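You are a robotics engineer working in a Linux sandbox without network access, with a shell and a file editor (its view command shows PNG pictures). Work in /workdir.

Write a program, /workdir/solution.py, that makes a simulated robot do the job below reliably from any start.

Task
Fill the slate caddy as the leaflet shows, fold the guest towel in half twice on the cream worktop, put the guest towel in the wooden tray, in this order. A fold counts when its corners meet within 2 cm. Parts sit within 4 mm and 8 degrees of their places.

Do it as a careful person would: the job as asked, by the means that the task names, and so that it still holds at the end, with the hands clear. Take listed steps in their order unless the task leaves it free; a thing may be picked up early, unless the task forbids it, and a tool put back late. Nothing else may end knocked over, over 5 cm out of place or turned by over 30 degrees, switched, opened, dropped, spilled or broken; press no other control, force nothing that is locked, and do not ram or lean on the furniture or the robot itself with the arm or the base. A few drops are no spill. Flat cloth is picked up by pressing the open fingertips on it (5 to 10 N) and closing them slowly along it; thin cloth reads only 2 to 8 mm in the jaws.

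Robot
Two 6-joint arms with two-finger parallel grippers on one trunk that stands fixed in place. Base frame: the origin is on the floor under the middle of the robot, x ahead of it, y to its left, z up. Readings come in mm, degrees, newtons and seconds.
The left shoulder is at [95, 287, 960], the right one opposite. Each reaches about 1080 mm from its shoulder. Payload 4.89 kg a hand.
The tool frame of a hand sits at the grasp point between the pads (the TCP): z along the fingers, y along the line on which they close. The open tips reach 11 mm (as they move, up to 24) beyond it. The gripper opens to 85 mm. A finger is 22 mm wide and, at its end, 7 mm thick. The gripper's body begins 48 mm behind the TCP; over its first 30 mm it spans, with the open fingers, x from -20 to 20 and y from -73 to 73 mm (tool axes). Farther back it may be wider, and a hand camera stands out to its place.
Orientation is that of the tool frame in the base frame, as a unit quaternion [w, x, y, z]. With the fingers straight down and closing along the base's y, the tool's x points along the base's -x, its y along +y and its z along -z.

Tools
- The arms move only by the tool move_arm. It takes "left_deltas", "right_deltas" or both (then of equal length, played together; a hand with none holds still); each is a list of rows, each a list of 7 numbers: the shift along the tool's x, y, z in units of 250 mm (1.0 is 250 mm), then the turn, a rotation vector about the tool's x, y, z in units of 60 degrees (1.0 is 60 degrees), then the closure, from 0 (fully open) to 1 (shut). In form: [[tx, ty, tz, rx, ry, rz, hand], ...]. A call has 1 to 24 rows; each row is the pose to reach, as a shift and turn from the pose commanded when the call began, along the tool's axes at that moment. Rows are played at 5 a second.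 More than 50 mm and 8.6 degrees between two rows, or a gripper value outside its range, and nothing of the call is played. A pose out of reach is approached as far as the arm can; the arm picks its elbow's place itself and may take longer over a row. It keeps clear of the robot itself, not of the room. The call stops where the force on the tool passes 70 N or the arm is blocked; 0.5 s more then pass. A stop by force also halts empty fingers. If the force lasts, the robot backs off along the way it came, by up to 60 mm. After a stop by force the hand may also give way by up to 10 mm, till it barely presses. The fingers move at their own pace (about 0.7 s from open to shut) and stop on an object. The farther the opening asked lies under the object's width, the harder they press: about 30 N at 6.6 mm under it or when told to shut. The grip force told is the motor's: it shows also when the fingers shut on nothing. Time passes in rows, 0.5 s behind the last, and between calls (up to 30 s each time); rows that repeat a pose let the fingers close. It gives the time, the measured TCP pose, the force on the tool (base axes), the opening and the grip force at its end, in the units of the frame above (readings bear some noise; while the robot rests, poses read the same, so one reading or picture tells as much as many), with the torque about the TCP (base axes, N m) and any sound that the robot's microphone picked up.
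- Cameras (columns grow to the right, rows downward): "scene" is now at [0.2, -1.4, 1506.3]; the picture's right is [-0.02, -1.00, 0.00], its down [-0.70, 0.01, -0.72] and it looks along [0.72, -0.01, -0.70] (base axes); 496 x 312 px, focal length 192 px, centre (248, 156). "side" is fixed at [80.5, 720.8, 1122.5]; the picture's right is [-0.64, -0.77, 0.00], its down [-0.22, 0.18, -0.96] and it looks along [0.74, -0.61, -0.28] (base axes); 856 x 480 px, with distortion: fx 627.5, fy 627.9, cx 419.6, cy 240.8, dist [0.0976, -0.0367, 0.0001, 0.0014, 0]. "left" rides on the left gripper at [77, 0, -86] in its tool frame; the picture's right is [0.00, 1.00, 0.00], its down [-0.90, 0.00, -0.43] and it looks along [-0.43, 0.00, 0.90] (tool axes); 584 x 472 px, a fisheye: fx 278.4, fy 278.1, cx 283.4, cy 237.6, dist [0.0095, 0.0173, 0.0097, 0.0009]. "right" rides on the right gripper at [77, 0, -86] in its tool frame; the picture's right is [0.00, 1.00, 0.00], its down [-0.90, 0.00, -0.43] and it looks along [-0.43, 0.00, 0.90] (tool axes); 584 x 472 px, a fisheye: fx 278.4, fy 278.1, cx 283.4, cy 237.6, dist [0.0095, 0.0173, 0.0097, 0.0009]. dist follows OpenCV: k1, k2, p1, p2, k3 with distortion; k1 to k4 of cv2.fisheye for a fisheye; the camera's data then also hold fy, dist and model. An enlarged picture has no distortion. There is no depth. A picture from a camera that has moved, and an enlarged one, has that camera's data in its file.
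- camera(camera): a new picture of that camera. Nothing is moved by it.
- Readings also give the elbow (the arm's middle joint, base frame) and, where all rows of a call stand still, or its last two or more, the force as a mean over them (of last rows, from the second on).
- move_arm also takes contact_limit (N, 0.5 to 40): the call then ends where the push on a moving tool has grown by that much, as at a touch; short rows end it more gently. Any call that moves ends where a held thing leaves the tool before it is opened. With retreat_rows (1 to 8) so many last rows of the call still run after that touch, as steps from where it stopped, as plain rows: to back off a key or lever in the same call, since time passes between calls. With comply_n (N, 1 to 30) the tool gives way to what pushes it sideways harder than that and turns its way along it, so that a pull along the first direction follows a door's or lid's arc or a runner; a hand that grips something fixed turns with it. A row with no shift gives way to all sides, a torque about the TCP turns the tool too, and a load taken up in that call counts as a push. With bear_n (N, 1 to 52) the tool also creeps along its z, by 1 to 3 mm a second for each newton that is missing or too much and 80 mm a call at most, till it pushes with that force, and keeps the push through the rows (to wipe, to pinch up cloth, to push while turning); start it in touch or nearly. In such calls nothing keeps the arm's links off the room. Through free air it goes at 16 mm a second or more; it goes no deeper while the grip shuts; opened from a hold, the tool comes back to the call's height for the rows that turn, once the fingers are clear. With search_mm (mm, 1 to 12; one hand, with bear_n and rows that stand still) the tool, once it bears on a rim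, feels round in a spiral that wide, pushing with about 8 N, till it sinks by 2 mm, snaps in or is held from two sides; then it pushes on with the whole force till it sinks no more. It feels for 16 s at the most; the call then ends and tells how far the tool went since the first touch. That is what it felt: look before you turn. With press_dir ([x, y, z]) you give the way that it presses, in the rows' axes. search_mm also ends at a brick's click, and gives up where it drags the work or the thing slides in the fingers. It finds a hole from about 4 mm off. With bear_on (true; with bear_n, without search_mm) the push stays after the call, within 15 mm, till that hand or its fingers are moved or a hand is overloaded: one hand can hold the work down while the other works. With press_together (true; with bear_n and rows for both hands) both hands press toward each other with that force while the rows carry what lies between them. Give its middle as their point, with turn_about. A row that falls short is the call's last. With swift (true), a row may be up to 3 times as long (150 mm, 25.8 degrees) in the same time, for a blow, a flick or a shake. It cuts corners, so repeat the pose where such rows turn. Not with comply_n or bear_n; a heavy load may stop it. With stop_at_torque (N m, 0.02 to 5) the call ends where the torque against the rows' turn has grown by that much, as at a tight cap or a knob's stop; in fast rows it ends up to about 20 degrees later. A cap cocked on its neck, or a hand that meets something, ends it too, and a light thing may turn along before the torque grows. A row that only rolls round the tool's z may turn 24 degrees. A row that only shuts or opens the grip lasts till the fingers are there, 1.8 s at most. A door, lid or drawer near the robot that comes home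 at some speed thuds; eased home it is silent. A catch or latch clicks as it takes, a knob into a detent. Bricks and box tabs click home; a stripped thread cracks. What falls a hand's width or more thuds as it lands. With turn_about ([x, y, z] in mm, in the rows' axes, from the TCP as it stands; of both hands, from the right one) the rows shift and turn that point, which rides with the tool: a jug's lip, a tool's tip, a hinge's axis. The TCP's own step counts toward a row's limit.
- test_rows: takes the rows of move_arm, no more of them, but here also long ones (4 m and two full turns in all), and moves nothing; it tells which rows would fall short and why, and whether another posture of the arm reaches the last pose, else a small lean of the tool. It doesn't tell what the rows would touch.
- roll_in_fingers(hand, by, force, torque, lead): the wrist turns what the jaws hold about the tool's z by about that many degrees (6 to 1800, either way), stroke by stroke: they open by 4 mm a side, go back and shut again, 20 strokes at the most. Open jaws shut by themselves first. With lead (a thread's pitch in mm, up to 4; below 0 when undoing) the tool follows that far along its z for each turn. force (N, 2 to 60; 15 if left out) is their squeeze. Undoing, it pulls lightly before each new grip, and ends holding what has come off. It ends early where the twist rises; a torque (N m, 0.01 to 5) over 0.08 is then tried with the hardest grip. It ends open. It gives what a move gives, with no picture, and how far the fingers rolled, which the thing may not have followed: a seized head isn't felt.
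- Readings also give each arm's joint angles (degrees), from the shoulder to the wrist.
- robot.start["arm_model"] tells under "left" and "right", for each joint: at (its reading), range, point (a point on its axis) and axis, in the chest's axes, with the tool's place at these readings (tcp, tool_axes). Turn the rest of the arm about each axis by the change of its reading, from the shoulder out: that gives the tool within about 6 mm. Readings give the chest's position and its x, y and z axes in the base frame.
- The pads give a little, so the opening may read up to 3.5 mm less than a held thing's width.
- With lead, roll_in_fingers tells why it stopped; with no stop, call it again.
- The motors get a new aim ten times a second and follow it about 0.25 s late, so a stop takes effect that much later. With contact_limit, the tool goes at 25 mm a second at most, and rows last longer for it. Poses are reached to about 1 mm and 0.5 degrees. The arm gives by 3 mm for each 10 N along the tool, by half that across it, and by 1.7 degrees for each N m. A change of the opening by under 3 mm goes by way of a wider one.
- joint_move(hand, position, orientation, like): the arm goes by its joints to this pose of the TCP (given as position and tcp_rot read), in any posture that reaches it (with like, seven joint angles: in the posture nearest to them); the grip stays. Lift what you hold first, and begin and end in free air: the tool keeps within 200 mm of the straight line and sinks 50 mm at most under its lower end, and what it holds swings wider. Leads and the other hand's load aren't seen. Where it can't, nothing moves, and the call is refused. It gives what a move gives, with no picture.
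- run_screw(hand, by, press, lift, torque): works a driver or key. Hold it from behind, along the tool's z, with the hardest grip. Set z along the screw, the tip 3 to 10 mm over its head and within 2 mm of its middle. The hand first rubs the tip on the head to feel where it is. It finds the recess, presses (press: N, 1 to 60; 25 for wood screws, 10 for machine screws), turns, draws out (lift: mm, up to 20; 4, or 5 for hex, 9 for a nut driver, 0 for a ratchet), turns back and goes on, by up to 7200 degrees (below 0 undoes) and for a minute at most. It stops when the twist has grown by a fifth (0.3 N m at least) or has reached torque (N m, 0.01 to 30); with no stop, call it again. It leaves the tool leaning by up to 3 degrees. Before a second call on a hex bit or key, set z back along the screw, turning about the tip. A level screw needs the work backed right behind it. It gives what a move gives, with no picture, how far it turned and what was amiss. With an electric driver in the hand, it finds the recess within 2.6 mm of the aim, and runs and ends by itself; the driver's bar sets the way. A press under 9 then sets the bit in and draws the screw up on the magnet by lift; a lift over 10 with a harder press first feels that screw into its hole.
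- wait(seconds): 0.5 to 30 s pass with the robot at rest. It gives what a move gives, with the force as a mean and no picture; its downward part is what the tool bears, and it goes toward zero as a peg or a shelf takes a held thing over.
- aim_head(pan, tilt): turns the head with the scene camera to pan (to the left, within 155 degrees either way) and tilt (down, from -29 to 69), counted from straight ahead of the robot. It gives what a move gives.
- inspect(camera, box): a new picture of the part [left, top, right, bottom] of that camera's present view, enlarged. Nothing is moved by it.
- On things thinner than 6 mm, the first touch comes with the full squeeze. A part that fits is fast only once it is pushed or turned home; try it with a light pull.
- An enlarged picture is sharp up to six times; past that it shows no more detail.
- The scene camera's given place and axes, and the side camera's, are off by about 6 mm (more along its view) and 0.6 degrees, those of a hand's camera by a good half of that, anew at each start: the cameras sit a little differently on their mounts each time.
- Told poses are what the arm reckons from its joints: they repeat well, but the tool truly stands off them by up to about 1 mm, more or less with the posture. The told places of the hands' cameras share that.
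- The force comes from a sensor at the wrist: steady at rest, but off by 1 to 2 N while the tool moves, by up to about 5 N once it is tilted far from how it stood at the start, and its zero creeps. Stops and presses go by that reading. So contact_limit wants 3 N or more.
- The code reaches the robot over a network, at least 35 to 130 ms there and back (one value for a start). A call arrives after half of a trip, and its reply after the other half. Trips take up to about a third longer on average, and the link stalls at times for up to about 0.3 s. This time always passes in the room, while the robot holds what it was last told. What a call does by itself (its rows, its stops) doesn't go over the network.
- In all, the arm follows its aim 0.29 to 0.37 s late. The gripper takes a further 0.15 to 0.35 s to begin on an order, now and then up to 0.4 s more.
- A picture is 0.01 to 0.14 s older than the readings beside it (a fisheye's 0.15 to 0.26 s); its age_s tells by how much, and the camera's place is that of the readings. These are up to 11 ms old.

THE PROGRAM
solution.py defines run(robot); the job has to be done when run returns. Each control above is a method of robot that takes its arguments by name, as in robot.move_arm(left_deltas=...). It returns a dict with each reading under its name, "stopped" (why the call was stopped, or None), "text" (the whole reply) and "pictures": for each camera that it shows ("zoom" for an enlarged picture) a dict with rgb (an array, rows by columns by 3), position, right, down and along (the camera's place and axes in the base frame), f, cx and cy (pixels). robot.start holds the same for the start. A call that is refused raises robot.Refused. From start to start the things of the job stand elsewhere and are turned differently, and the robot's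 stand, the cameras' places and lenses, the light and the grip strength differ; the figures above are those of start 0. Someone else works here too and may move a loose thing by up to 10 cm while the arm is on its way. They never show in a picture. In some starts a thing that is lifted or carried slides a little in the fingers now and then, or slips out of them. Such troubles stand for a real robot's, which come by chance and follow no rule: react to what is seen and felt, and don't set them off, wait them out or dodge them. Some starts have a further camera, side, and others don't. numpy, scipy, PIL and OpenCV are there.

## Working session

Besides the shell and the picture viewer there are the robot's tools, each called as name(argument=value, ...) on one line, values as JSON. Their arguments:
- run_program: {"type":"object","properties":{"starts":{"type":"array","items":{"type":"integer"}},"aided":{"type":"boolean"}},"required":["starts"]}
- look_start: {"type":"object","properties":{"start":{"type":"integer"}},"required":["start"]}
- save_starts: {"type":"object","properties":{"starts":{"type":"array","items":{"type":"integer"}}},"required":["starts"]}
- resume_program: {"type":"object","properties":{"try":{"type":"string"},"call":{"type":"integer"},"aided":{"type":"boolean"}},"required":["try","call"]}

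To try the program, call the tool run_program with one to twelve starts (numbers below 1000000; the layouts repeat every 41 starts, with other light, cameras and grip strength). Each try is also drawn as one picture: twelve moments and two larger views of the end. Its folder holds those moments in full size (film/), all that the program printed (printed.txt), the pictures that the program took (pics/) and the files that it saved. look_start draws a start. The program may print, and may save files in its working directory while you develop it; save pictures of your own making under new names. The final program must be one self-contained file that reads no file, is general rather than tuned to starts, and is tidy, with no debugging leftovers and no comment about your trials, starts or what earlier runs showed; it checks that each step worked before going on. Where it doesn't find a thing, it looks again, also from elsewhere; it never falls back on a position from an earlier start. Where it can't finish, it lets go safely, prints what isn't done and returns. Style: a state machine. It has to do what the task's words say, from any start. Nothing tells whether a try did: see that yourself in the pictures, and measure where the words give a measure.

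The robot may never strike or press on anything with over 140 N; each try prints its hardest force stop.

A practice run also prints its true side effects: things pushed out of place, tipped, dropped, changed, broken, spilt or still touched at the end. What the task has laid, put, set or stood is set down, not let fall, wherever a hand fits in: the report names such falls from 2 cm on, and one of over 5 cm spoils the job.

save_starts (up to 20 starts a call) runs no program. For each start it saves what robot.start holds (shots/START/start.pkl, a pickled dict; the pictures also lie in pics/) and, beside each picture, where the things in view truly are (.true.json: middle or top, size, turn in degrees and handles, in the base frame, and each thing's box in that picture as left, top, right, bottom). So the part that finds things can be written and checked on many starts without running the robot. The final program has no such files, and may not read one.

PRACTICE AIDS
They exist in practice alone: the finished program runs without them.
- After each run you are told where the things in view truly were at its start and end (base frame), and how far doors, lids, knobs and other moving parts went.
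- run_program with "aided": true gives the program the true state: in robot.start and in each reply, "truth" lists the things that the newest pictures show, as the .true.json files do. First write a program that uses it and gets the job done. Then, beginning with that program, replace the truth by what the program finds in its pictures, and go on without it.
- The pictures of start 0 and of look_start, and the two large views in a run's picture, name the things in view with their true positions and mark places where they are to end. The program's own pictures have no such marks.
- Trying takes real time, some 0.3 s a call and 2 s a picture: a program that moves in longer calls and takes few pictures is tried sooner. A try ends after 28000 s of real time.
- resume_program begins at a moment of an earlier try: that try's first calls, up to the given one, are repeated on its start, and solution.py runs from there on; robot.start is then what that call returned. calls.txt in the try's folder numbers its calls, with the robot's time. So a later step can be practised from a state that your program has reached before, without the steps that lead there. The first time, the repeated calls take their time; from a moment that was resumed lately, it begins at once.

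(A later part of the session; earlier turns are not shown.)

```bash
cd /workdir/dev; cat c_shapes.py
```

```text
# ----------------------------------------------------------------------------
# Shapes, and fitting them to the edges in pictures
# ----------------------------------------------------------------------------

def stroke(a, b, spacing=2.5):
    """Points along a straight edge, each followed by the edge's direction."""
    a, b = np.array(a, float), np.array(b, float)
    count = int(np.clip(dist(a, b) / spacing, 2, 40))
    points = a + (b - a) * np.linspace(0, 1, count + 2)[1:-1, None]
    return np.hstack([points, np.tile(unit(b - a), (count, 1))])


def ring(middle, radius, first=0.0, last=360.0, spacing=3.0):
    """Points along a level arc, each followed by the arc's direction."""
    count = max(2, int(np.radians(last - first) * radius / spacing))
    c, s = heading(first + (last - first) * (np.arange(count) + 0.5) / count)
    return np.column_stack([middle[0] + radius * c, middle[1] + radius * s, np.full(count, middle[2]), -s, c, 0 * c])


def box_edges(size, eye, rounding=0.0, creases=False):
    """The outline of a box with rounded edges that stands on the origin and, with creases, the edges within it."""
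    half, middle = size / 2 - rounding, UP * size[2] / 2
    strokes = []
    for k in range(3):
        i, j = (k + 1) % 3, (k + 2) % 3
        for side_i, side_j in ((-1, -1), (-1, 1), (1, -1), (1, 1)):
            faces = sum(side * (eye - middle)[axis] > half[axis] for side, axis in ((side_i, i), (side_j, j)))
            if faces == 1 or (faces == 2 and creases):
                ends, out = np.zeros((2, 3)), np.zeros(3)
                out[i], out[j] = side_i, side_j
                ends[:] = out * half
                ends[:, k] = -half[k], half[k]
                if faces == 1:
                    sideways = np.cross(ends[1] - ends[0], ends[0] + middle - eye)
                    out = sideways * np.sign(sideways @ out)
                strokes.append(stroke(*(ends + middle + rounding * unit(out))))
    return np.vstack(strokes)


class Thing:
    """A box-like thing. p is the middle of its foot, and the columns of R are its own axes."""

    def __init__(self, name, size, rounding=0.0):
        self.name, self.size, self.rounding = name, np.array(size, float), rounding
        self.p, self.R = None, np.eye(3)

    def world(self, points):
        return np.asarray(points) @ self.R.T + self.p

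    def own(self, points):
        return (np.asarray(points) - self.p) @ self.R

    @property
    def middle(self):
        return self.world([0, 0, self.size[2] / 2])

    @property
    def large(self):
        return self.size.max() > 150

    @property
    def standing(self):
        return self.R[2, 2] > 0.9

    def stances(self):
        """The ways in which it can rest on the table, as its axes."""
        on_side = turn([0, 90, 0])
        return [np.eye(3), on_side, on_side @ spin(90)]

    def rest(self, xy, R):
        """Puts it on the table with these axes and its middle over xy."""
        self.R = R
        self.p = at(xy, TABLE_Z + np.abs(R[2]) @ self.size / 2) - R[:, 2] * self.size[2] / 2

    def room(self, points):
        """How far these points are outside it."""
        beyond = np.abs(self.own(points) - UP * self.size[2] / 2) - self.size / 2
        return np.linalg.norm(np.maximum(beyond, 0), axis=-1) + np.minimum(beyond.max(axis=-1), 0)

    def hides(self, eye, points):
        """Whether it stands between the eye and each point."""
        half = self.size / 2 + 1.5
        start = self.own(eye) - UP * self.size[2] / 2
        way = self.own(points) - self.own(eye) + 1e-9
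        a, b = (-half - start) / way, (half - start) / way
        enter, leave = np.minimum(a, b).max(axis=-1), np.maximum(a, b).min(axis=-1)
        return (enter < leave) & (enter < 1) & (leave > 0)

    def edges(self, eye):
        """The edges that show from this eye, all in its own axes."""
        return box_edges(self.size, eye, self.rounding, creases=True)

    def inside(self):
        """Points that show its colour from all sides, in its own axes."""
        return self.size * np.mgrid[-0.3:0.31:0.6, -0.3:0.31:0.3, 0.3:0.71:0.2].reshape(3, -1).T


class Bottle(Thing):
    RADIUS, FOOT_RADIUS, CAP_RADIUS = 13.7, 13.0, 9.3
    LABEL, SHOULDER, CAP_FOOT = (25.3, 51.6), 61.0, 68.0

    def __init__(self, name):
        super().__init__(name, (2 * self.RADIUS, 2 * self.RADIUS, 81.0))

    def stances(self):
        return super().stances()[:2]

    def room(self, points):
        own = self.own(points)
        beyond = np.stack([np.linalg.norm(own[..., :2], axis=-1) - self.RADIUS,
                           np.abs(own[..., 2] - self.size[2] / 2) - self.size[2] / 2], axis=-1)
        return np.linalg.norm(np.maximum(beyond, 0), axis=-1) + np.minimum(beyond.max(axis=-1), 0)

    def hides(self, eye, points):
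        start = self.own(eye)
        way = self.own(points) - start + 1e-9
        square = np.sum(way[..., :2] ** 2, axis=-1)
        nearest = -(way[..., :2] @ start[:2]) / square
        hit = False
        for radius, top in ((self.RADIUS + 1.5, self.CAP_FOOT - 2), (self.CAP_RADIUS + 1.5, self.size[2] + 1.5)):
            chord = np.sqrt(np.maximum(nearest ** 2 - (start[:2] @ start[:2] - radius ** 2) / square, 0))
            a, b = -start[2] / way[..., 2], (top - start[2]) / way[..., 2]
            enter, leave = np.maximum(nearest - chord, np.minimum(a, b)), np.minimum(nearest + chord, np.maximum(a, b))
            hit = hit | ((enter < leave) & (enter < 1) & (leave > 0))
        return hit

    def edges(self, eye):
        facing, top = bearing(eye), self.size[2]
        half = np.degrees(np.arccos(min(1.0, self.RADIUS / np.linalg.norm(eye[:2]))))
        steep = np.degrees(np.arctan2(eye[2] - self.SHOULDER, np.linalg.norm(eye[:2])))
        parts = [ring((0, 0, top), self.CAP_RADIUS)] if steep > 0 else []
        if steep > 83:
            return np.vstack(parts + [ring((0, 0, self.SHOULDER), self.RADIUS)])
        parts += [ring((0, 0, z), radius, facing - half, facing + half) for z, radius in
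                  ((0.5, self.FOOT_RADIUS), (self.LABEL[0], self.RADIUS), (self.LABEL[1], self.RADIUS),
                   (self.CAP_FOOT, self.CAP_RADIUS))]
        for sign in (-1, 1):
            side = heading(facing + sign * half) * self.RADIUS
            parts += [stroke(at(side, low), at(side, high)) for low, high in
                      ((2, self.LABEL[0]), (self.LABEL[1], self.SHOULDER))]
            if steep > 55:
                parts.append(ring((0, 0, self.SHOULDER), self.RADIUS, *sorted(facing + sign * np.array([half, 125]))))
        return np.vstack(parts)

    def inside(self):
        return ring((0, 0, 60.0), 12.0, spacing=6.0)[:, :3]


class Caddy(Thing):
    """Its x runs from the round holes to the slots."""

    HOLES, HOLE_RADIUS = (22.0, -22.0, -66.0, -110.0), 14.6
    SLOTS = ((111.0, 19.5, 31.5), (65.0, 25.5, 47.5))
    FLOOR = 6.0

    def __init__(self):
        super().__init__("caddy", (270.0, 60.0, 26.0))
        self.load = []

    def stances(self):
        return [np.eye(3)]

    def seat(self, index):
        """Where the foot of a part belongs, counted from the slots, in its own axes."""
        return np.array([([x for x, _, _ in self.SLOTS] + list(self.HOLES))[index], 0, self.FLOOR])

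    def fill(self, seats):
        """Notes the parts that ride in it, given by their seats."""
        self.load = [copy(part) for part in seats.values()]
        for index, part in zip(seats, self.load):
            part.p, part.R = self.seat(index), np.eye(3)

    def edges(self, eye):
        top = self.size[2]
        parts = [box_edges(self.size, eye)] + [ring((x, 0, top), self.HOLE_RADIUS) for x in self.HOLES]
        for x, thick, wide in self.SLOTS:
            corners = [(x + a * thick / 2, b * wide / 2, top) for a, b in ((-1, -1), (1, -1), (1, 1), (-1, 1))]
            parts += [stroke(corners[k - 1], corners[k]) for k in range(4)]
        edges = np.vstack(parts)
        for part in self.load:
            edges = edges[~part.hides(eye, edges[:, :3])]
        return edges

    def inside(self):
        return np.mgrid[-120:121:30, -26:27:52, 24:25].reshape(3, -1).T


class Tray(Thing):
    FLOOR = 6.0

    def __init__(self):
        super().__init__("tray", (270.0, 190.0, 22.0))

    def stances(self):
        return [np.eye(3)]

    def edges(self, eye):
        rim, foot = box_edges(self.size, eye, 3.0), box_edges(self.size, eye, 5.5)
        return np.vstack([rim[rim[:, 2] > 15], foot[foot[:, 2] < 6]])


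class Leaflet(Thing):
    """A sheet that leans back, with a dark strip that shows the filled caddy from above."""

    STRIP, RINGS = ((-9.0, 30.0), (-193.0, 71.0)), (-116.0, -86.0, -56.0, -26.0)

    def __init__(self):
        super().__init__("leaflet", (193.0, 420.0, 265.0))

    def on_sheet(self, y, height):
        back, up = heading(62.0)
        return np.stack(np.broadcast_arrays(height * back - self.size[0] / 2, y, height * up), axis=-1)

    def stances(self):
        return [np.eye(3)]

    def room(self, points):
        return np.maximum(super().room(points), (self.own(points) - self.on_sheet(0, 0)) @ turn([0, -62, 0])[:, 2])

    def edges(self, eye):
        parts = []
        for (left, low), (right, high) in (self.STRIP, ((210.0, 5.0), (-210.0, 305.0))):
            corners = self.on_sheet(np.array([left, right, right, left]), np.array([low, low, high, high]))
            parts += [stroke(corners[k - 1], corners[k]) for k in range(4)]
        return np.vstack(parts)

    def inside(self):
        return self.on_sheet(np.array([-15.0, -71.0, -131.0, -187.0])[:, None], np.array([36.0, 65.0])).reshape(-1, 3)


class Worktop(Thing):
    """Only its front edge is measured."""

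    def __init__(self):
        super().__init__("worktop", (700.0, 1400.0, 30.0))

    @property
    def front(self):
        return self.p[0] - self.size[0] / 2

    def put_front(self, x):
        self.p = np.array([x + self.size[0] / 2, 0.0, TABLE_Z - self.size[2]])

    def edges(self, eye):
        x, z = -self.size[0] / 2, self.size[2]
        return np.vstack([stroke((x, y, z), (x, y + 250, z)) for y in (-500, -250, 0, 250)])


class Limbs:
    """An arm as something that hides things."""

    def __init__(self, hand, pose):
        self.p, self.radii = limbs(hand, pose) or (np.zeros((0, 3)), np.zeros(0))

    def hides(self, eye, points):
        balls, ways = self.p - eye, points - eye
        lengths = np.linalg.norm(ways, axis=1, keepdims=True)
        depths = np.clip(ways / lengths @ balls.T, 0, lengths)
        misses = np.sum(balls ** 2, axis=1) - 2 * depths * (ways / lengths @ balls.T) + depths ** 2
        return np.any((misses < self.radii ** 2) & (np.linalg.norm(balls, axis=1) > self.radii + 15), axis=1)


def normals(view, points, directions):
    """The normals of these edges in the picture, and how little each is foreshortened."""
    along = view.project(points + 0.5 * directions) - view.project(points - 0.5 * directions)
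    lengths = np.linalg.norm(along, axis=1) + 1e-9
    return along[:, ::-1] * (-1, 1) / lengths[:, None], lengths / lengths.max()


def doubled(vectors):
    x, y = vectors.T
    return np.column_stack([x * x - y * y, 2 * x * y])


def hidden(view, points, thing, others):
    """Which of these points of the thing lie behind something else."""
    screens = [other for other in [*others, *view.screens] if other is not thing and other.p is not None]
    return np.any([np.zeros(len(points), bool)] + [screen.hides(view.origin, points) for screen in screens], axis=0)


class Match:
    """The picture's edges that lie within reach (pixels) of a thing's edges."""

    def __init__(self, view, thing, reach, others=()):
        self.view, self.thing = view, thing
        edges = thing.edges(thing.own(view.origin))
        points = thing.world(edges[:, :3])
        pixels = view.project(points)
        open_to_view = view.shows(pixels) & ~hidden(view, points, thing, others)
        self.normals, self.lengths = normals(view, points, edges[:, 3:] @ thing.R.T)
        self.share_in_view = self.lengths[open_to_view].sum() / self.lengths.sum()
        self.points, pixels, self.normals, self.lengths = (
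            values[open_to_view] for values in (edges[:, :3], pixels, self.normals, self.lengths))
        steps = np.arange(-reach - 1.5, reach + 1.51, 0.5)
        sideways = self.normals[:, None, ::-1] * (1, -1)
        profiles = sum(view.sample(pixels[:, None] + steps[:, None] * self.normals[:, None] + k * sideways)
                       for k in (-1.5, 0, 1.5)) / 3
        slopes = np.linalg.norm(profiles[:, 4:] - profiles[:, :-4], axis=2) / (np.linalg.norm(profiles[:, 2:-2], axis=2).mean(axis=1, keepdims=True) + 30)
        peaks = (slopes[:, 1:-1] >= slopes[:, :-2]) & (slopes[:, 1:-1] >= slopes[:, 2:])
        steps = steps[3:-3]
        best = np.argmax(peaks * np.sqrt(slopes[:, 1:-1]) * np.exp(-0.5 * (steps / reach) ** 2), axis=1)
        rows = np.arange(len(best))
        before, peak, after = (slopes[rows, best + k] for k in range(3))
        offsets = steps[best] + 0.25 * (before - after) / np.minimum(before - 2 * peak + after, -1e-6)
        self.weights = self.lengths * peaks[rows, best] * np.clip((peak - 0.015) / 0.06, 0, 1)
        self.targets = pixels + np.where(self.weights > 0, offsets, 0)[:, None] * self.normals

    def misfit(self):
        return np.sum((self.view.project(self.thing.world(self.points)) - self.targets) * self.normals, axis=1)

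    def snugness(self):
        """The share of the edges in view that lie on the picture's to a fraction of a pixel."""
        return float(self.weights @ np.exp(-self.misfit() ** 2) / max(self.lengths.sum(), 10.0))

    def support(self):
        """The share of the edges in view that the picture bears out."""
        seen = self.view.sample(self.view.project(self.thing.world(self.points)), self.view.edge_field)
        borne_out = np.clip(np.sum(seen * doubled(self.normals), axis=1) / 0.5, -0.3, 1.0)
        return float(borne_out @ self.lengths / max(self.lengths.sum(), 10.0))


def fit(pairs, place, spread, reaches=(4.0, 2.5, 1.5, 1.5), others=()):
    """Finds the numbers x for which place(x) lays the things of the (view, thing) pairs on their edges.

    spread tells how large each number is expected to be. Returns x and the matches.
    """
    spread = np.asarray(spread, float)
    x = np.zeros(len(spread))

    def misfit(values):
        place(values)
        return np.concatenate([match.misfit() for match in matches])

    for reach in reaches:
        place(x)
        matches = [Match(view, thing, reach, others) for view, thing in pairs]
        strength = np.concatenate([match.weights for match in matches])
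        now = misfit(x)
        slopes = np.column_stack([(misfit(x + 0.01 * step) - now) / 0.01 for step in np.diag(spread)])
        change = np.zeros(len(x))
        for tolerance in reach * np.array([1.0, 0.7, 0.5, 0.35, 0.3, 0.3]):
            weights = strength / (1 + ((now + slopes @ change) / tolerance) ** 2) ** 2
            change = -np.linalg.solve((slopes.T * weights) @ slopes + np.eye(len(x)),
                                      (slopes.T * weights) @ now + x / spread)
        x = x + change * spread
    place(x)
    return x, matches


def refit(pairs, place, spread, others=()):
    """Like fit, for things that have moved little if at all: keeps the snuggest of a near and a far search."""
    best = (-1.0, None, None)
    for reaches in ((2.5, 1.5, 1.5), (6.0, 4.0, 2.5, 1.5, 1.5), (13.0, 9.0, 6.0, 3.0, 2.0, 1.5)):
        x, matches = fit(pairs, place, spread, reaches, others)
        snugness = np.mean([match.snugness() for match in matches])
        if snugness > best[0] + 0.01:
            best = (snugness, x, matches)
    place(best[1])
    return best[1:]


def slider(thing):
    """A function that slides the thing from where it rests now by (x, y, turn)."""
    middle, R = thing.middle[:2], thing.R
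    return lambda x: thing.rest(middle + x[:2], spin(x[2]) @ R)
```

```bash
cd /workdir/dev; cat d_find.py i_job.py x_log.py r_all.py r_towel.py
```

```text
# ----------------------------------------------------------------------------
# Finding things
# ----------------------------------------------------------------------------

SURE, LIKELY = 0.78, 0.6


def grown(mask, pixels):
    disc = cv2.getStructuringElement(cv2.MORPH_ELLIPSE, (2 * abs(pixels) + 1,) * 2)
    return (cv2.dilate if pixels > 0 else cv2.erode)(mask.astype(np.uint8), disc) > 0


def patches(mask, join=2):
    """The pixels (column, row) of each patch in a mask, the largest first."""
    labels, count = ndimage.label(grown(mask, join))
    sizes = np.bincount(labels[mask], minlength=count + 1)
    return [np.argwhere((labels == k) & mask)[:, ::-1] for k in np.argsort(-sizes)[:12] if k and sizes[k]]


def covered(view, things):
    """The pixels within the outlines of these things."""
    mask = np.zeros(view.rgb.shape[:2], np.uint8)
    for thing in things:
        outline = view.project(thing.world(thing.edges(thing.own(view.origin))[:, :3]))
        cv2.fillConvexPoly(mask, cv2.convexHull(np.clip(outline, -2000, 4000).astype(np.int32)), 1)
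    return grown(mask, 3)


def hints(view, thing, others):
    """Patches of pixels that hint at the thing's place: its colour or, for the soap, corners on the bare worktop."""
    known = [other for other in others if other is not thing and other.p is not None]
    colour = view.coloured(thing.name) & view.work_area
    if thing.name != "soap":
        colour &= ~covered(view, [other for other in known if TINTS[other.name] == TINTS[thing.name]])
        return patches(grown(grown(colour, -1), 1), join=3 if thing.large else 5)[:8]
    field = view.edge_field * (grown(grown(colour, 1), -3) & ~covered(view, known))[..., None]
    strength = np.linalg.norm(field, axis=2, keepdims=True)
    radius = 14 / view.grain(view.on_level(view.middle, TABLE_Z + 40))
    corners = (cv2.GaussianBlur(strength ** 2, (0, 0), radius)
               - np.linalg.norm(cv2.GaussianBlur(field * strength, (0, 0), radius), axis=2))
    peaks = np.argwhere((corners == ndimage.maximum_filter(corners, int(3 * radius))) & (corners > 0.01))
    return [peak[None, ::-1] for peak in sorted(peaks, key=lambda peak: -corners[tuple(peak)])[:8]]


def search(view, field, colour, thing, spot, turns, step):
    """Tries the thing at these orientations all round a spot. Returns the best (score, xy, axes) for each."""
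    shifts = np.mgrid[-42:43:step, -42:43:step, 0:1].reshape(3, -1).T[:, None]
    guesses = []
    for R in turns:
        thing.rest(spot, R)
        thing.rest(2 * spot - thing.world(thing.inside()).mean(axis=0)[:2], R)
        edges = thing.edges(thing.own(view.origin))
        edges = edges[::max(1, len(edges) // 50)]
        points = thing.world(edges[:, :3])
        ways, lengths = normals(view, points, edges[:, 3:] @ R.T)
        scores = np.sum(view.sample(view.project(points + shifts), field) * doubled(ways), axis=2) @ lengths
        filled = view.sample(view.project(thing.world(thing.inside()) + shifts), colour).mean(axis=1)
        scores *= np.minimum(filled + 0.2, 0.7) / (0.7 * lengths.sum())
        guesses.append((scores.max(), (thing.middle + shifts[scores.argmax(), 0])[:2], R))
    return sorted(guesses, key=lambda guess: -guess[0])


def likeness(view, thing, others):
    """How much of the thing's inside has its colour, counting what is in view and not under the towel."""
    points = thing.world(thing.inside())
    pixels = view.project(points)
    open_to_view = view.shows(pixels) & ~hidden(view, points, thing, others)
    open_to_view &= view.sample(pixels, view.coloured("towel").astype(np.float32)) < 0.5
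    colour = view.sample(pixels[open_to_view], view.coloured(thing.name).astype(np.float32))
    return float((colour.sum() + 0.5) / (len(colour) + 1))


def follow(views, thing, others, fitter=refit, least=0.15):
    """Fits the thing from where it is thought to rest. Returns how well the views bear it out, up to 1.

    The mark is lowered where less than the share least of the thing is in view.
    """
    twist = 1e-3 if isinstance(thing, Bottle) and thing.standing else 5.0
    _, matches = fitter([(view, thing) for view in views], slider(thing), (5.0, 5.0, twist), others=others)
    shares = np.array([match.share_in_view for match in matches])
    marks = [match.support() * min(1.0, 0.2 + likeness(match.view, thing, others) / 0.4) for match in matches]
    return float(shares @ marks / max(shares.sum(), least))


def orientations(thing, stance, spots):
    """The orientations to try; a large thing lies nearly along the spots of its colour."""
    if thing.large:
        _, sides, angle = cv2.minAreaRect(spots)
        angle += 90 * ((sides[1] > sides[0]) != (thing.size[1] > thing.size[0]))
        yaws = [angle + flip + off for flip in (0, 180) for off in np.arange(-6, 7, 1.5) if 100 < max(sides) < 500]
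    elif isinstance(thing, Bottle):
        yaws = [0.0] if stance[2, 2] > 0.9 else np.arange(0, 360, 8)
    else:
        yaws = np.arange(0, 180, 7.5)
    return [spin(yaw) @ stance for yaw in yaws]


def guesses(view, thing, others, way):
    """Likely places (xy, axes) of the thing, a few for each hint; its x points roughly along way, if that is given."""
    colour = view.coloured(thing.name).astype(np.float32)
    clues = hints(view, thing, others)
    if thing.p is not None and view.shows(view.project(thing.middle)):
        clues.insert(0, view.project(thing.world(thing.inside())))
    for pixels in clues:
        found = []
        for stance in thing.stances():
            thing.rest((0, 0), stance)
            level = thing.world(thing.inside())[:, 2].mean()
            spots = view.on_level(pixels, level)[:, :2].astype(np.float32)
            spot = np.array(cv2.minAreaRect(spots)[0])
            grain = view.grain(at(spot, level))
            step = max(2.5, 1.5 * grain)
            field = cv2.GaussianBlur(view.edge_field, (0, 0), 0.3 * step / grain)
            turns = [R for R in orientations(thing, stance, spots) if way is None or R[:, 0] @ way > 0]
            best = search(view, field, colour, thing, spot, turns, step)
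            found += [(xy, R) for score, xy, R in best[:12 if thing.large else 4] if score > 0.15]
        yield found


def find(views, thing, others, way=None):
    """Seeks the thing all over the views and leaves it at the best place. Returns how sure that is, up to 1."""
    best, sure = (0.0, thing.p, thing.R), 0.0
    for view in views:
        _, thing.p, thing.R = best
        for places in guesses(view, thing, others, way):
            for xy, R in places:
                thing.rest(xy, R)
                trust = follow(views, thing, others, fit, least=0.5)
                merit = trust * (1.0 if thing.standing else 0.85)
                if merit > best[0]:
                    best, sure = (merit, thing.p, thing.R), trust
            if sure > 0.85:
                break
    _, thing.p, thing.R = best
    return sure


def track(views, thing, others):
    """Fits the thing where it was or, if it is not there, seeks it. Returns how sure its place is."""
    before = thing.p, thing.R
    best = (follow(views, thing, others, least=0.4) if thing.p is not None else 0.0, thing.p, thing.R)
    if best[0] < (0.93 if thing.large else SURE):
        thing.p, thing.R = before
        trust = find(views, thing, others, thing.R[:, 0] if thing.large and thing.p is not None else None)
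        if trust > best[0] + 0.02:
            best = (trust, thing.p, thing.R)
    thing.p, thing.R = best[1:] if best[0] >= LIKELY else before
    return best[0]


def worktop_area(view):
    """The corners of the part of the worktop that is within the work area."""
    grid = np.mgrid[500:1000:2, WORK_AREA[0, 1]:WORK_AREA[1, 1]:2, TABLE_Z:TABLE_Z + 1][..., 0].transpose(1, 2, 0)
    pixels = view.project(grid)
    bare = view.shows(pixels) & (view.sample(pixels, view.coloured("worktop").astype(np.float32)) > 0.5)
    cells = patches(grown(grown(bare, -3), 3), join=0)
    if not cells or len(cells[0]) < 40000:
        raise Trouble("the worktop is not in view")
    x, y = grid[cells[0][:, 1], cells[0][:, 0], :2].T
    return np.array([[np.percentile(x, 1.5) - 5, y.min()], [WORK_AREA[1, 0], y.max()]])


def mosaic(pictures):
    """Joins enlarged pictures that were taken from one place."""
    scale = np.array([pictures[0]["f"] / picture["f"] for picture in pictures])
    corners = -scale[:, None] * [(picture["cx"], picture["cy"]) for picture in pictures]
    sizes = scale[:, None] * [picture["rgb"].shape[1::-1] for picture in pictures]
    low = corners.min(axis=0)
    size = np.floor((corners + sizes).max(axis=0) - low).astype(int)
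    rgb = np.zeros((size[1], size[0], 3), np.uint8)
    for picture, k, corner in zip(pictures, scale, corners):
        shift = corner - low + (k - 1) / 2
        cv2.warpAffine(picture["rgb"], np.array([[k, 0, shift[0]], [0, k, shift[1]]]), tuple(size), rgb,
                       cv2.INTER_NEAREST if k == 1 and not np.any(shift % 1) else cv2.INTER_LINEAR, cv2.BORDER_TRANSPARENT)
    return dict(pictures[0], rgb=rgb, cx=-low[0], cy=-low[1])


class Eyes:
    """Takes pictures as views."""

    def __init__(self, robot, arms):
        self.robot, self.arms = robot, arms
        self.cameras = {name: Camera() for name in ("scene", *HANDS)}
        self.wide, self.area = None, WORK_AREA

    def view(self, camera, picture):
        screens = [Limbs(hand, self.arms.measured(hand)) for hand in HANDS]
        return View(self.cameras[camera], picture, screens, self.area)

    def hand(self, hand):
        return self.view(hand, self.robot.camera(camera=hand)["pictures"][hand])

    def aim_head(self, pan, tilt):
        self.robot.aim_head(pan=pan, tilt=tilt)
        self.wide = self.view("scene", self.robot.camera(camera="scene")["pictures"]["scene"])

    def enlarge(self, middle, width):
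        size = self.wide.size * min(1.0, max(width / self.wide.size[0], 1 / 6))
        low = np.clip(middle - size / 2, 0, self.wide.size - size).astype(int)
        box = [*low.tolist(), *(low + size.astype(int)).tolist()]
        return self.robot.inspect(camera="scene", box=box)["pictures"]["zoom"]

    def zoom(self, p, width):
        """The head's view of a place, so many mm wide."""
        depth = (p - self.wide.origin) @ self.wide.axes[:, 2]
        return self.view("scene", self.enlarge(self.wide.project(p), width * self.wide.focal[0] / depth))

    def worktop(self):
        """The head's view of the whole work area."""
        width = 0.62 * self.wide.focal[0]
        right, left = (self.wide.project([700.0, y, TABLE_Z + 40]) for y in WORK_AREA[:, 1])
        row = self.wide.project([830.0, 0.0, TABLE_Z + 20])[1]
        columns = np.linspace(left[0] + width / 2, right[0] - width / 2, int((right[0] - left[0]) / (width - 4)) + 1)
        return self.view("scene", mosaic([self.enlarge(np.array([column, row]), width) for column in columns]))


# ----------------------------------------------------------------------------
# The state machine
# ----------------------------------------------------------------------------

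MOST_VISITS = {"survey": 4, "take_stock": 15, "examine_towel": 45, "pick_towel": 12, "seek_flap": 20, "lay_towel": 9,
               "check_fold": 24, "carry_towel": 8, "check_caddy": 6, "recover": 12}


class Job(Folding):
    """Each state is a method that does one step, checks it and returns the next state."""

    def run(self):
        state, visits = self.survey, Counter()
        state = S.first(self, state) #dev
        while state:
            name = state.__name__
            if S.enter(self, name): return #dev
            visits[name] += 1
            if visits[name] > MOST_VISITS.get(name, 30):
                self.give_up()
                return
            try:
                state = state()
            except Exception as trouble:
                note('EXC',traceback.format_exc()[-500:]) #dev
                print(f"{name}: {trouble}")
                state = self.recover

    def recover(self):
        for hand in HANDS:
            self.arms.resync(hand)
        if not self.surveyed:
            return self.survey
        return self.recover_part if self.part else self.put_towel_down

    def give_up(self):
        """Puts down what is held, takes the hands away and tells what is not done."""
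        try:
            if self.part and self.grip and self.arms.aim[FILLER].gap == 0 and self.holding():
                self.stand_part()
            elif self.surveyed and self.put_towel_down() == self.drop_towel:
                self.drop_towel()
            self.park()
        except Exception as trouble:
            print(f"The hands could not be cleared: {trouble}")
        undone = [f"the {part.name} is not in the caddy" for part in self.parts if part not in self.seated]
        undone += ["the towel is not folded twice"] * (self.folds < 2) + ["the towel is not in the tray"] * (not self.stowed)
        print("Not done: " + ("; ".join(undone) or "the last check of the caddy") + ".")


def run(robot):
    Job(robot).run()

import time, pickle, builtins, traceback
_LOG=open('log.txt','a')
def _f(v):
    if isinstance(v,(float,np.floating)): return f'{v:.2f}' if abs(v)<10 else f'{v:.1f}'
    if isinstance(v,(np.ndarray,list,tuple)): return '['+' '.join(_f(x) for x in v)+']'
    return str(v)
def note(*a): builtins.print(f"[{S.n} {S.r['t']:.0f}s]",*map(_f,a),file=_LOG,flush=True)
TN={'caddy':'slate caddy','tray':'wooden tray','soap':'guest soap'}
class Spy:
    def __init__(s,robot):
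        s._r=robot; s.start=robot.start; s.Refused=robot.Refused; s.truth={}; s._note(robot.start); s.n=0; s.t0=time.time(); s.k=0; s.last=None
    def _note(s,r):
        for t in r.get('truth') or []: s.truth[t['name']]=t
        if 'left_position' in r: s.r=r
        return r
    def __getattr__(s,k):
        f=getattr(s._r,k)
        def g(**a):
            r=s._note(f(**a)); s.n+=1
            if r.get('stopped') and 'changed by as much' not in r['stopped']: note('  STOP',r['stopped'][:200])
            if 'ound' in r.get('text','') and 'sound' in r: note('  SOUND',r.get('sound'))
            return r
        return g
    def err(s,t):
        T=t.name!='tray' and s.truth.get(TN.get(t.name,t.name)) or s.truth.get('mini '+t.name)
        if t.p is None: return 'none'
        if not T: return '@'+_f(t.middle)+('' if t.standing else ' lying')
        return 'e'+_f(t.middle-T['centre']+[0,0,-0.5*(t.size[2]%2 and isinstance(t,Bottle))])+('' if isinstance(t,Bottle) else f" y{wrap(bearing(t.R[:,1])-T['yaw'],180):.1f}")+(f" TILT{T['tilt']}" if T['tilt'] else '')+('' if t.standing else ' lying')
    def keep(s,tag,v,yes=True):
        if not yes: return
        s.k+=1
        d={k:x for k,x in vars(v).items() if k in('rgb','told_origin','told_axes','focal','middle','fisheye','size','area')}
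        pickle.dump(dict(tag=tag,view=d,error=v.camera.error,white=v.camera.white,screens=[(x.p,x.radii) for x in v.screens],truth=dict(s.truth),n=s.n,
            aim={h:vars(s.job.arms.measured(h)) for h in HANDS},things={t.name:(t.p,t.R) for t in s.job.things()}),open(f'v{s.k:03d}.pkl','wb'))
    def first(s,J,state): return state if s.start.get('t',1)<0.01 else restore(J)
    def enter(s,J,name):
        note('STATE',name); snapshot(J,name)
        return name in STOP or s.r['t']>T_MAX
    def own(s): return np.array(s.truth['guest towel']['own_corners']) if 'guest towel' in s.truth else np.zeros((4,3))
    def st(s,tag=''):
        r=s.r; note(tag,*[f"{h[0]} {np.round(r[h+'_position']).astype(int).tolist()} F{r[h+'_force']} w{r[h+'_grip_width']}" for h in HANDS])
    def tw(s,tag=''):
        if 'guest towel' not in s.truth: return
        t=s.truth['guest towel']; note('    towel',tag,np.array(t['own_corners']).astype(int).tolist(),'open',t['lies_open'],'top',t['top_z'])
    def snap(s):
        if s.truth: s.camera(camera='scene')
    def near(s,p,R=np.eye(3)):
        C=s.own(); k=np.argmin(np.linalg.norm(C-p,axis=1)); return f"c{k}"+_f(np.round((C[k]-p)@R).astype(int))
    def nb(s,J,view,corners,way):
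        H=J.arms.aim[J.holder]; C=s.own(); k=np.argmin(np.linalg.norm(C-H.p,axis=1)); B=C[3-k]; d=B-H.p
        e=[np.linalg.norm(np.cross(unit(c.p-view.origin),B-view.origin)) for c in corners]
        note(f'  look yaw {H.yaw:.0f}/{way:.0f} holds c{k}@{dist(C[k],H.p):.0f} B r{np.hypot(*d[:2]):.0f} az{bearing(d):.0f} dz{d[2]:.0f}',*[f"{'B' if x<15 else 'x'}(e{x:.0f} d{H.p[2]-c.p[2]:.0f} a{c.angle:.0f} s{np.degrees(np.arcsin(c.edges[:,2].min())):.0f})" for x,c in zip(e,corners)])
def _plain(v):
    if isinstance(v,Thing): return ('T',v.name)
    if isinstance(v,(Pose,Grip,Flap,Sheet,Corner)): return ('O',type(v).__name__,{k:_plain(x) for k,x in vars(v).items()})
    if isinstance(v,dict): return ('D',{k:_plain(x) for k,x in v.items()})
    if isinstance(v,list): return ('L',[_plain(x) for x in v])
    if isinstance(v,tuple): return ('U',[_plain(x) for x in v])
    if callable(v): return ('M',v.__name__)
    return ('V',v)
def _unplain(J,v,T):
    k=v[0]
    if k=='T': return T[v[1]]
    if k=='O':
        c=globals()[v[1]]; o=c.__new__(c); vars(o).update({a:_unplain(J,x,T) for a,x in v[2].items()}); return o
    if k=='D': return {a:_unplain(J,x,T) for a,x in v[1].items()}
    if k=='L': return [_unplain(J,x,T) for x in v[1]]
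    if k=='U': return tuple(_unplain(J,x,T) for x in v[1])
    if k=='M': return getattr(J,v[1])
    return v[1]
def snapshot(J,name):
    d=dict(state=name,n=S.n,t=S.r['t'],pos=[S.r[h+'_position'] for h in HANDS],truth=S.truth,
        attrs={k:_plain(v) for k,v in vars(J).items() if k not in('robot','arms','eyes') and not callable(v)},aim=_plain(J.arms.aim),
        things={t.name:(t.p,t.R) for t in (J.caddy,J.tray,J.leaflet,J.worktop,*J.parts)},
        cams={k:(c.error,c.white) for k,c in J.eyes.cameras.items()},area=J.eyes.area)
    pickle.dump(d,open(f'snap_{S.n:04d}.pkl','wb'))
def restore(J):
    import glob
    J.arms.wait(0.5); r=S.r; pos=np.array([r[h+'_position'] for h in HANDS]); best=None
    for f in glob.glob('/workdir/runs/*/snap_*.pkl'):
        d=pickle.load(open(f,'rb')); e=np.abs(pos-d['pos']).sum()+abs(r['t']-0.7-d['t'])
        if best is None or e<best[0]: best=(e,f,d)
    e,f,d=best; S.n=d['n']+1; S.truth=d['truth']; note('RESUME',f,e,d['state'])
    T={t.name:t for t in (J.caddy,J.tray,J.leaflet,J.worktop,*J.parts)}
    for n,(p,R) in d['things'].items(): T[n].p,T[n].R=p,R
    for k,v in d['attrs'].items(): setattr(J,k,_unplain(J,v,T))
    for k,(e,w) in d['cams'].items(): J.eyes.cameras[k].error,J.eyes.cameras[k].white=e,w
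    J.eyes.area=d['area']; J.arms.aim=_unplain(J,d['aim'],T)
    if J.seated: J.settle_seated()
    J.eyes.wide=J.eyes.view('scene',S.camera(camera='scene')['pictures']['scene'])
    return getattr(J,d['state'])

STOP=(); T_MAX=1100
def run(robot):
    global S
    S=Spy(robot); J=Job(S); S.job=J
    J.run(); note('end',time.time()-S.t0)

STOP=('check_caddy',); T_MAX=520
def run(robot):
    global S
    S=Spy(robot); J=Job(S); S.job=J
    J.choose_part=J.pick_towel; J.read_leaflet=J.note_parts=lambda v:None; Job.part=None
    J.run(); note('end',time.time()-S.t0)
```

```bash
cd /workdir/dev; cat h_cloth.py i_fold.py
```

```text
# ----------------------------------------------------------------------------
# Seeing the towel
# ----------------------------------------------------------------------------

TOWEL_WIDTH = 272.0
LEVEL = np.eye(3)[:2]


def cloth_pixels(view):
    """The pixels that show the towel; bluish grey counts only beside its full colour."""
    tinted = view.coloured("towel")
    core = tinted & (view.tints[..., :2] @ unit(TINTS["towel"]) > 0.37)
    return grown(tinted & grown(grown(core, -1), 3), 1)


def straight_line(points):
    """The middle and the direction, from first to last, of a line through these points, and their scatter about it."""
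    middle = points.mean(axis=0)
    _, spreads, axes = np.linalg.svd(points - middle, full_matrices=False)
    return middle, axes[0] * np.sign(axes[0] @ (points[-1] - points[0])), spreads[1] / np.sqrt(len(points))


def crossing(first, second):
    """Where two lines meet; each is given by a point and a direction."""
    steps = np.linalg.lstsq(np.column_stack([first[1], -second[1]]), second[0] - first[0], rcond=None)[0]
    return first[0] + steps[0] * first[1]


class Corner:
    """A point of an outline with the two edges that leave it, and how far each runs straight."""

    def __init__(self, p, edges, lengths):
        self.p, self.edges, self.lengths = p, np.array(edges), np.array(lengths)

    @property
    def angle(self):
        return np.degrees(np.arccos(np.clip(self.edges[0] @ self.edges[1], -1, 1)))

    @property
    def inward(self):
        return unit(self.edges.sum(axis=0))


class Outline:
    """The outline of the largest patch of a mask, as it falls on a plane; it has a point for each mm."""

    def __init__(self, view, mask, origin, axes):
        self.eye, self.origin, self.axes = view.origin, np.array(origin, float), np.array(axes)
        contours, _ = cv2.findContours(mask.astype(np.uint8), cv2.RETR_EXTERNAL, cv2.CHAIN_APPROX_NONE)
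        pixels = max(contours, key=cv2.contourArea, default=np.zeros((1, 1, 2)))[:, 0].astype(float)
        if len(pixels) < 100:
            raise Trouble("the towel is not in view")
        rays, normal = view.rays(ndimage.gaussian_filter1d(pixels, 1.0, axis=0, mode="wrap")), np.cross(*self.axes)
        depths = np.clip((self.origin - self.eye) @ normal / (rays @ normal), 50, 2000)
        flat = (self.eye + rays * depths[:, None] - self.origin) @ self.axes.T
        self.area = cv2.contourArea(flat.astype(np.float32), oriented=True)
        flat, self.area = flat[::1 if self.area > 0 else -1], abs(self.area)
        lengths = np.cumsum(np.linalg.norm(flat - np.roll(flat, 1, axis=0), axis=1))
        self.flat = np.column_stack([np.interp(np.arange(lengths[-1]), lengths, values, period=lengths[-1])
                                     for values in flat.T])
        self.points = self.origin + self.flat @ self.axes
        self.clear = view.shows(view.project(self.points), 5.0) & ~hidden(view, self.points, None, ())

    def run(self, index, first, last):
        """The indices from first to last, counted along the outline from this index."""
        return (index + np.arange(first, last, np.sign(last - first))) % len(self.flat)

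    def tips(self, scale, widest):
        """The indices at which the outline, taken at this scale, is pointed, with an angle under widest."""
        ahead, behind = (np.roll(self.flat, shift, axis=0) - self.flat for shift in (-scale, scale))
        angles = np.degrees(np.arctan2(behind[:, 1], behind[:, 0]) - np.arctan2(ahead[:, 1], ahead[:, 0])) % 360
        sharpest = ndimage.minimum_filter1d(angles, 2 * scale + 1, mode="wrap")
        return [index for index in np.flatnonzero((angles == sharpest) & (angles < widest)) if self.clear[index]]

    def tip(self, index, scale):
        """The outline's point at this index with the chords that leave it."""
        ends = self.points[(index + np.array([scale, -scale])) % len(self.flat)]
        return Corner(self.points[index], [unit(end - self.points[index]) for end in ends], (scale, scale))

    def corner(self, index, longest):
        """Where the straight stretches on both sides of a tip meet."""
        lines = []
        for way in (1, -1):
            for length in range(longest, 10, -4):
                run = self.run(index, 3 * way, length * way)
                middle, edge, scatter = straight_line(self.flat[run])
                if scatter < 0.6 and self.clear[run].all():
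                    break
            lines.append((middle, edge, length))
        _, edges, lengths = map(np.array, zip(*lines))
        p = crossing(*lines)
        p = p if dist(p, self.flat[index]) < 6 else self.flat[index]
        return Corner(self.origin + p @ self.axes, edges @ self.axes, lengths)

    def flat_corners(self):
        """The square corners with long straight edges."""
        corners = [self.corner(index, 44) for index in self.tips(20, 125)]
        return [corner for corner in corners if 76 < corner.angle < 108 and corner.lengths.min() > 30]

    def corner_near(self, xy, reach, longest=44):
        """The square corner that is nearest to this place, or None."""
        corners = [self.corner(index, longest) for index in self.tips(20, 125)]
        return min((corner for corner in corners if dist(corner.p[:2], xy) < reach),
                   key=lambda corner: dist(corner.p[:2], xy), default=None)


def lying_outline(view, z):
    return Outline(view, cloth_pixels(view) & view.past_arms(80.0), UP * z, LEVEL)


def is_hem(left, right):
    """Whether a short edge runs straight between these corners and faces the robot."""
    along = unit(left.p - right.p)
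    return (abs(dist(left.p, right.p) - TOWEL_WIDTH - 3) < 14 and along[1] > 0.75
            and min((right.edges @ along).max(), (left.edges @ -along).max()) > 0.97
            and min(left.inward[0], right.inward[0]) > 0)


def hanging_outline(view, top, facing=None):
    """The outline on an upright plane through top, which faces the camera unless another way is given."""
    facing = unit((top - view.origin)[:2]) if facing is None else facing
    mask = cloth_pixels(view)
    labels, _ = ndimage.label(mask)
    pixels = view.project(top + np.mgrid[-40:41:10, -40:41:10, -300:-100:10].reshape(3, -1).T)
    seen = view.sample(pixels[view.shows(pixels)].round(), labels.astype(np.float32)).astype(int)
    return Outline(view, mask & (labels == np.bincount(seen[seen > 0], minlength=1).argmax()), top,
                   [at(across(facing), 0), UP])


class Flap:
    """A corner that stands out from the hanging towel: its place p and the direction of its lower edge."""

    def __init__(self, eyes, corners):
        rays = [unit(corner.p - eye) for eye, corner in zip(eyes, corners)]
        steps = np.linalg.lstsq(np.column_stack([rays[0], -rays[1]]), eyes[1] - eyes[0], rcond=None)[0]
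        ends = [eye + step * ray for eye, step, ray in zip(eyes, steps, rays)]
        self.p, self.doubt = np.mean(ends, axis=0), dist(*ends)
        lower = [min(corner.edges, key=lambda edge: edge[2]) for corner in corners]
        edge = np.cross(*(np.cross(ray, edge) for ray, edge in zip(rays, lower)))
        self.edge = unit(edge * (edge @ lower[0]))

    def fits_under(self, top, deepest):
        """Whether it hangs far enough under top for the hands to draw the cloth taut, and no deeper than this."""
        depth, aside = top[2] - self.p[2], dist(top[:2], self.p[:2])
        return self.doubt < 10 and 185 < depth < deepest and aside < 150 and self.edge[2] > -0.68


def side_corners(outline, top):
    """The sharp corners at the sides of the hanging towel, about as far below its top as its short edge is long."""
    corners = []
    for index in outline.tips(12, 135):
        corner = outline.corner(index, 28)
        low, high = np.argsort(corner.edges[:, 2])
        if (120 < top[2] - corner.p[2] < 330 and corner.angle < 122 and corner.edges[high, 2] > 0.6
                and -0.8 < corner.edges[low, 2] < 0.4 and corner.lengths[low] > 12):
            corners.append(corner)
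    return corners


# ----------------------------------------------------------------------------
# States: folding the towel and putting it in the tray
# ----------------------------------------------------------------------------

HALF_LENGTH, HALF_WIDTH = 200.0, 140.0
OVERHANG = 23.0


class Sheet:
    """The folded towel as the head sees it: the four straight edges of its outline, and where they meet."""

    def __init__(self, view, height):
        low, high = (lying_outline(view, TABLE_Z + z).flat for z in (2, height))
        away = heading(wrap(cv2.minAreaRect(low.astype(np.float32))[2], 90))
        edges = {}
        for name, out in (("near", -away), ("far", away), ("left", across(away)), ("right", -across(away))):
            flat = high if name == "far" else low
            depth, along = flat @ out, flat @ across(out)
            points = flat[(depth > depth.mean()) & (np.abs(along - (along.max() + along.min()) / 2) < 0.36 * np.ptp(along))]
            edges[name] = straight_line(points)
        self.corners = {hand: crossing(edges["near"], edges[hand]) for hand in HANDS}
        self.far_corners = {hand: crossing(edges["far"], edges[hand]) for hand in HANDS}
        self.near = np.mean(list(self.corners.values()), axis=0)
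        self.along = unit(self.corners["left"] - self.corners["right"])
        self.away = -across(self.along)
        self.widths = np.array([dist(*corners.values()) for corners in (self.corners, self.far_corners)])
        self.lengths = np.array([dist(self.corners[hand], self.far_corners[hand]) for hand in HANDS])
        self.roughness = max(scatter for _, _, scatter in edges.values())

    @property
    def skew(self):
        return bearing(self.away)


class Folding(Spreading):
    """The towel is folded with its corners over the worktop's front edge, where level fingers can clamp them."""

    sheet = None

    def see_towel(self):
        """Finds the lying towel, wherever it is, and returns a closer view of it."""
        view = self.eyes.zoom(lying_outline(self.overlook(), TABLE_Z).points.mean(axis=0), 480)
        S.keep('sheet%d'%self.folds,view); S.tw('sheet') #dev
        return view

    def fold_anew(self):
        self.folds = 0
        return self.pull_towel_out

    def sweep(self, *places, **options):
        """Moves both hands with the towel between them; a place holds an x and y for each hand, and a height."""
        self.move({hand: [self.spread_pose(hand, at(xy[hand], z)) for xy, z in places] for hand in HANDS}, **options)
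        if not self.has_cloth(*HANDS):
            raise Trouble("the towel slipped from the fingers")

    def in_line(self, x):
        return {hand: (self.front + x, self.arms.aim[hand].p[1]) for hand in HANDS}

    def lay_towel(self):
        """Draws the towel's lower half out on the worktop and finds its two corners."""
        self.sweep((self.in_line(10), SPREAD_Z), step=12, hold=5)
        self.sweep(*[(self.in_line(x), z) for x, z in ((20, 1160), (100, 1135), (160, 1100), (265, 985))], step=22, hold=3)
        view = self.eyes.zoom(np.array([self.front + 60, self.fold_y, TABLE_Z]), 480)
        S.keep('laid',view); S.tw('laid') #dev
        outline = lying_outline(view, TABLE_Z + 2)
        corners = {hand: outline.corner_near(self.in_line(35)[hand], 60) for hand in HANDS}
        note('hems',[c and (c.p,c.angle) for c in corners.values()]) #dev
        if None in corners.values() or abs(dist(*(corner.p for corner in corners.values())) - TOWEL_WIDTH) > 14:
            return self.stretch_towel
        self.hem = {hand: corner.p[:2] for hand, corner in corners.items()}
        return self.fold_lengthwise

    def fold_lengthwise(self):
        """Brings the held corners back onto the lying ones. Let go, a corner falls over by what the fingers held."""
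        shift = np.mean([self.hem[hand][1] - self.arms.aim[hand].p[1] for hand in HANDS]) + 2
        ends = {hand: np.array([self.hem[hand][0] + 30, self.arms.aim[hand].p[1] + shift]) for hand in HANDS}
        self.sweep(*[({hand: end + (x, 0) for hand, end in ends.items()}, z)
                     for x, z in ((195, 960), (105, 890), (35, 820), (0, 783))], step=22, hold=2)
        S.snap(); S.tw('held down') #dev
        self.set_gap(40, *HANDS)
        self.move({hand: self.arms.aim[hand].moved([-20, 0, 45]) for hand in HANDS}, step=15)
        self.folds = 1
        return self.check_fold

    def is_neat(self, sheet):
        """Whether the outline is that of the towel folded so many times; corners that are apart make it larger or askew."""
        width = TOWEL_WIDTH + 5 if self.folds == 1 else HALF_WIDTH
        return (max(abs(sheet.widths - width)) < 18 and -25 < min(sheet.lengths) - HALF_LENGTH
                and max(sheet.lengths) - HALF_LENGTH < 18 and sheet.roughness < 5)

    def misplacement(self, sheet):
        """How far the towel's near left corner is from its place before the worktop's edge."""
        return np.array([self.front - OVERHANG, self.fold_y + TOWEL_WIDTH / 2]) - sheet.corners["left"]

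    def check_fold(self):
        self.sheet = sheet = Sheet(self.see_towel(), 15 * self.folds)
        note('sheet',list(sheet.corners.values()),list(sheet.far_corners.values()),'w',sheet.widths,'l',sheet.lengths,'skew',sheet.skew,'rough',sheet.roughness) #dev
        if not self.is_neat(sheet):
            return self.fold_anew
        x, y = self.misplacement(sheet)
        if self.folds == 1 and -3 < x < 10 and abs(y) < 20 and abs(sheet.skew) < 1.5:
            return self.fold_across
        if self.folds == 2 and -6 < x < 16 and abs(y) < 40 and abs(sheet.skew) < 10:
            return self.stow_towel
        return self.slide_towel

    def slide_towel(self):
        """Slides the folded towel square to the worktop's edge, with its corners over it."""
        sheet = self.sheet
        self.slide(sheet.near, sheet.away, sheet.corners["left"] + self.misplacement(sheet) - (0, sheet.widths[0] / 2), 100)
        return self.check_fold

    def fold_ways(self, near, far, corner, edge):
        """The arcs on which the two hands take the right edge over onto the left one, which runs from this corner."""
        sheet = self.sheet
        starts = (np.array([self.front - 28, sheet.corners["right"][1] + 14]),
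                  sheet.corners["right"] + 183 * sheet.away + 33 * sheet.along)
        ends = (starts[0] + corner - sheet.corners["right"] + (4, -22), corner + 168 * edge - 66 * across(edge))
        ways = {near: [], far: []}
        for angle in (0, 20, 45, 70, 90, 110, 135, 160, 180):
            (cos, sin), share = heading(angle), angle / 180
            clamp, pinch = (start + (end - start) * (1 - cos) / 2 for start, end in zip(starts, ends))
            ways[near].append(Pose(at(clamp, TABLE_Z + 3 + 100 * sin + 23 * share), angle - 90, (86, 0), 0))
            ways[far].append(within_reach(far, Pose(at(pinch, TABLE_Z + 35 + 80 * sin + 16 * share), 0, (0, 3), 0)))
        return ways

    def fold_across(self):
        """One hand clamps the two right corners, the other pinches the first fold's end, and both turn the half over."""
        arms, corner, edge = self.arms, self.sheet.corners["left"], self.sheet.away
        near, far = max((HANDS, HANDS[::-1]), key=lambda hands: min(
            clearance(*poses) for poses in zip(*map(self.fold_ways(*hands, corner, edge).get, HANDS))))
        ways = self.fold_ways(near, far, corner, edge)
        note('near',near,[clearance(*poses) for poses in zip(*map(ways.get, HANDS))]) #dev
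        drift = at(18 * self.sheet.along, 0)
        pinch = ways[far][0].but(gap=44).moved(-drift)
        self.travel({far: pinch.lifted(790), near: READY[near].but(gap=44)})
        if not self.clamp_layers(near, ways[near][0].but(gap=44)):
            return self.check_fold
        self.pinch(far, pinch, 10, 5, drift)
        if not self.has_cloth(*HANDS):
            return self.put_towel_down
        self.move({hand: way[1:5] for hand, way in ways.items()}, step=20, hold=2)
        view = self.eyes.zoom(at(corner + (80, -80), TABLE_Z), 480)
        S.st('top'); S.keep('top',view); S.tw('top') #dev
        seen = lying_outline(view, TABLE_Z + 2).corner_near(corner, 30, 150)
        note('lying corner',corner,seen and (seen.p,seen.edges,seen.lengths)) #dev
        if seen:
            ways = self.fold_ways(near, far, seen.p[:2], max(seen.edges, key=lambda edge: edge[0])[:2])
        self.move({hand: way[5:] for hand, way in ways.items()}, step=20, hold=2)
        S.st('down'); S.keep('down',self.eyes.zoom(np.array([self.front + 80, self.fold_y, TABLE_Z]), 480)); S.tw('down') #dev
        self.folds = 2
        self.set_gap(36, far)
        self.move({far: [arms.aim[far].moved(shift) for shift in ((0, 12, 15), (0, 22, 60), (0, 22, 140))]}, step=25)
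        self.park(far)
        self.move({near: arms.aim[near].moved(UP * 6).but(gap=22)}, rows=2)
        return self.check_fold

    def clamp_layers(self, hand, pose):
        """Clamps the overhanging corners of the folded towel. Returns whether the fingers hold them all."""
        self.reach_in({hand: pose})
        self.set_gap(0, hand)
        S.snap(); S.st('clamp'); note('clamped',S.near(self.arms.aim[hand].p,self.arms.aim[hand].R)) #dev
        if self.arms.width(hand) > 3.2 * self.folds:
            return True
        self.set_gap(pose.gap, hand)
        return False

    def over_tray(self, x, y, z):
        """The right hand's pose so far along and across the tray, with the towel that it holds in line with the tray."""
        angle = wrap(bearing(self.tray.R[:, 0]), 180)
        p = self.tray.p[:2] + x * heading(angle) + y * across(heading(angle))
        return within_reach("right", Pose(at(p, z), 90 + angle, 78 * heading(angle), 0), spare=0.0)

    def stow_towel(self):
        """Clamps the four corners and lifts the towel with level fingers, so that its layers do not shift."""
        pose = Pose([self.front - 28, self.sheet.corners["left"][1] - 20, TABLE_Z + 10], 90, (86, 0), 60)
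        self.travel({"right": READY["right"].but(gap=pose.gap)})
        if not self.clamp_layers("right", pose):
            return self.check_fold
        pose = pose.but(lean=(78, 0), gap=0)
        self.move({"right": [pose.moved(shift) for shift in ((5, 0, 40), (45, 0, 120), (130, 0, 190), (170, 0, 235))]},
                  step=20)
        return self.carry_towel

    def carry_towel(self):
        """Takes the towel over the tray, and makes sure that the tray is still there."""
        start = self.arms.aim["right"]
        track([self.eyes.zoom(self.tray.p, 700)], self.tray, self.things())
        self.move({"right": self.over_tray(100, 5, 985)}, step=25, hold=4)
        view, before = self.eyes.zoom(self.tray.p, 700), self.tray.p
        trust = track([view], self.tray, self.things())
        note('tray',trust,dist(before,self.tray.p),S.err(self.tray),self.arms.width('right')); S.keep('over',view) #dev
        if not self.has_cloth("right"):
            return self.put_towel_down
        if dist(before, self.tray.p) > 10:
            self.move({"right": start}, step=25)
            return self.carry_towel
        return self.lay_in_tray

    def lay_in_tray(self):
        """Lays the towel down from its far end on, which hangs right under the held corners."""
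        way = ((85, 5, 945), (45, 18, 910), (-40, 40, 850), (-90, 48, 810), (-103, 50, 793))
        self.move({"right": [self.over_tray(*place) for place in way]}, step=15, hold=2)
        S.st('in'); S.keep('in',self.eyes.zoom(self.tray.p, 480)); S.tw('in') #dev
        self.set_gap(28, "right")
        return self.check_tray

    def check_tray(self):
        """Checks that the towel has kept its folded size and that the tray's rim shows all round it."""
        view = self.see_towel()
        outline = lying_outline(view, TABLE_Z + 20)
        width, length = sorted(cv2.minAreaRect(outline.flat.astype(np.float32))[1])
        wood = patches(grown(view.coloured("tray"), -1), join=20) or [np.zeros((1, 2))]
        rim = cv2.convexHull(wood[0].astype(np.float32))
        inside = np.mean([cv2.pointPolygonTest(rim, pixel, True) > -6 for pixel in view.project(outline.points).tolist()])
        note('in tray',width,length,inside) #dev
        self.stowed = inside > 0.85 and abs(width - HALF_WIDTH) < 28 and -20 < length - HALF_LENGTH < 50
        return self.check_caddy if self.stowed else self.fold_anew

    def put_towel_down(self):
        """Frees the hands: a towel that hangs is laid out, and one that lies is let go."""
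        if any(self.has_cloth(hand) and self.arms.aim[hand].p[2] > 880 for hand in HANDS):
            return self.drop_towel
        self.set_gap(44, *HANDS)
        self.park()
        return self.examine_towel
```

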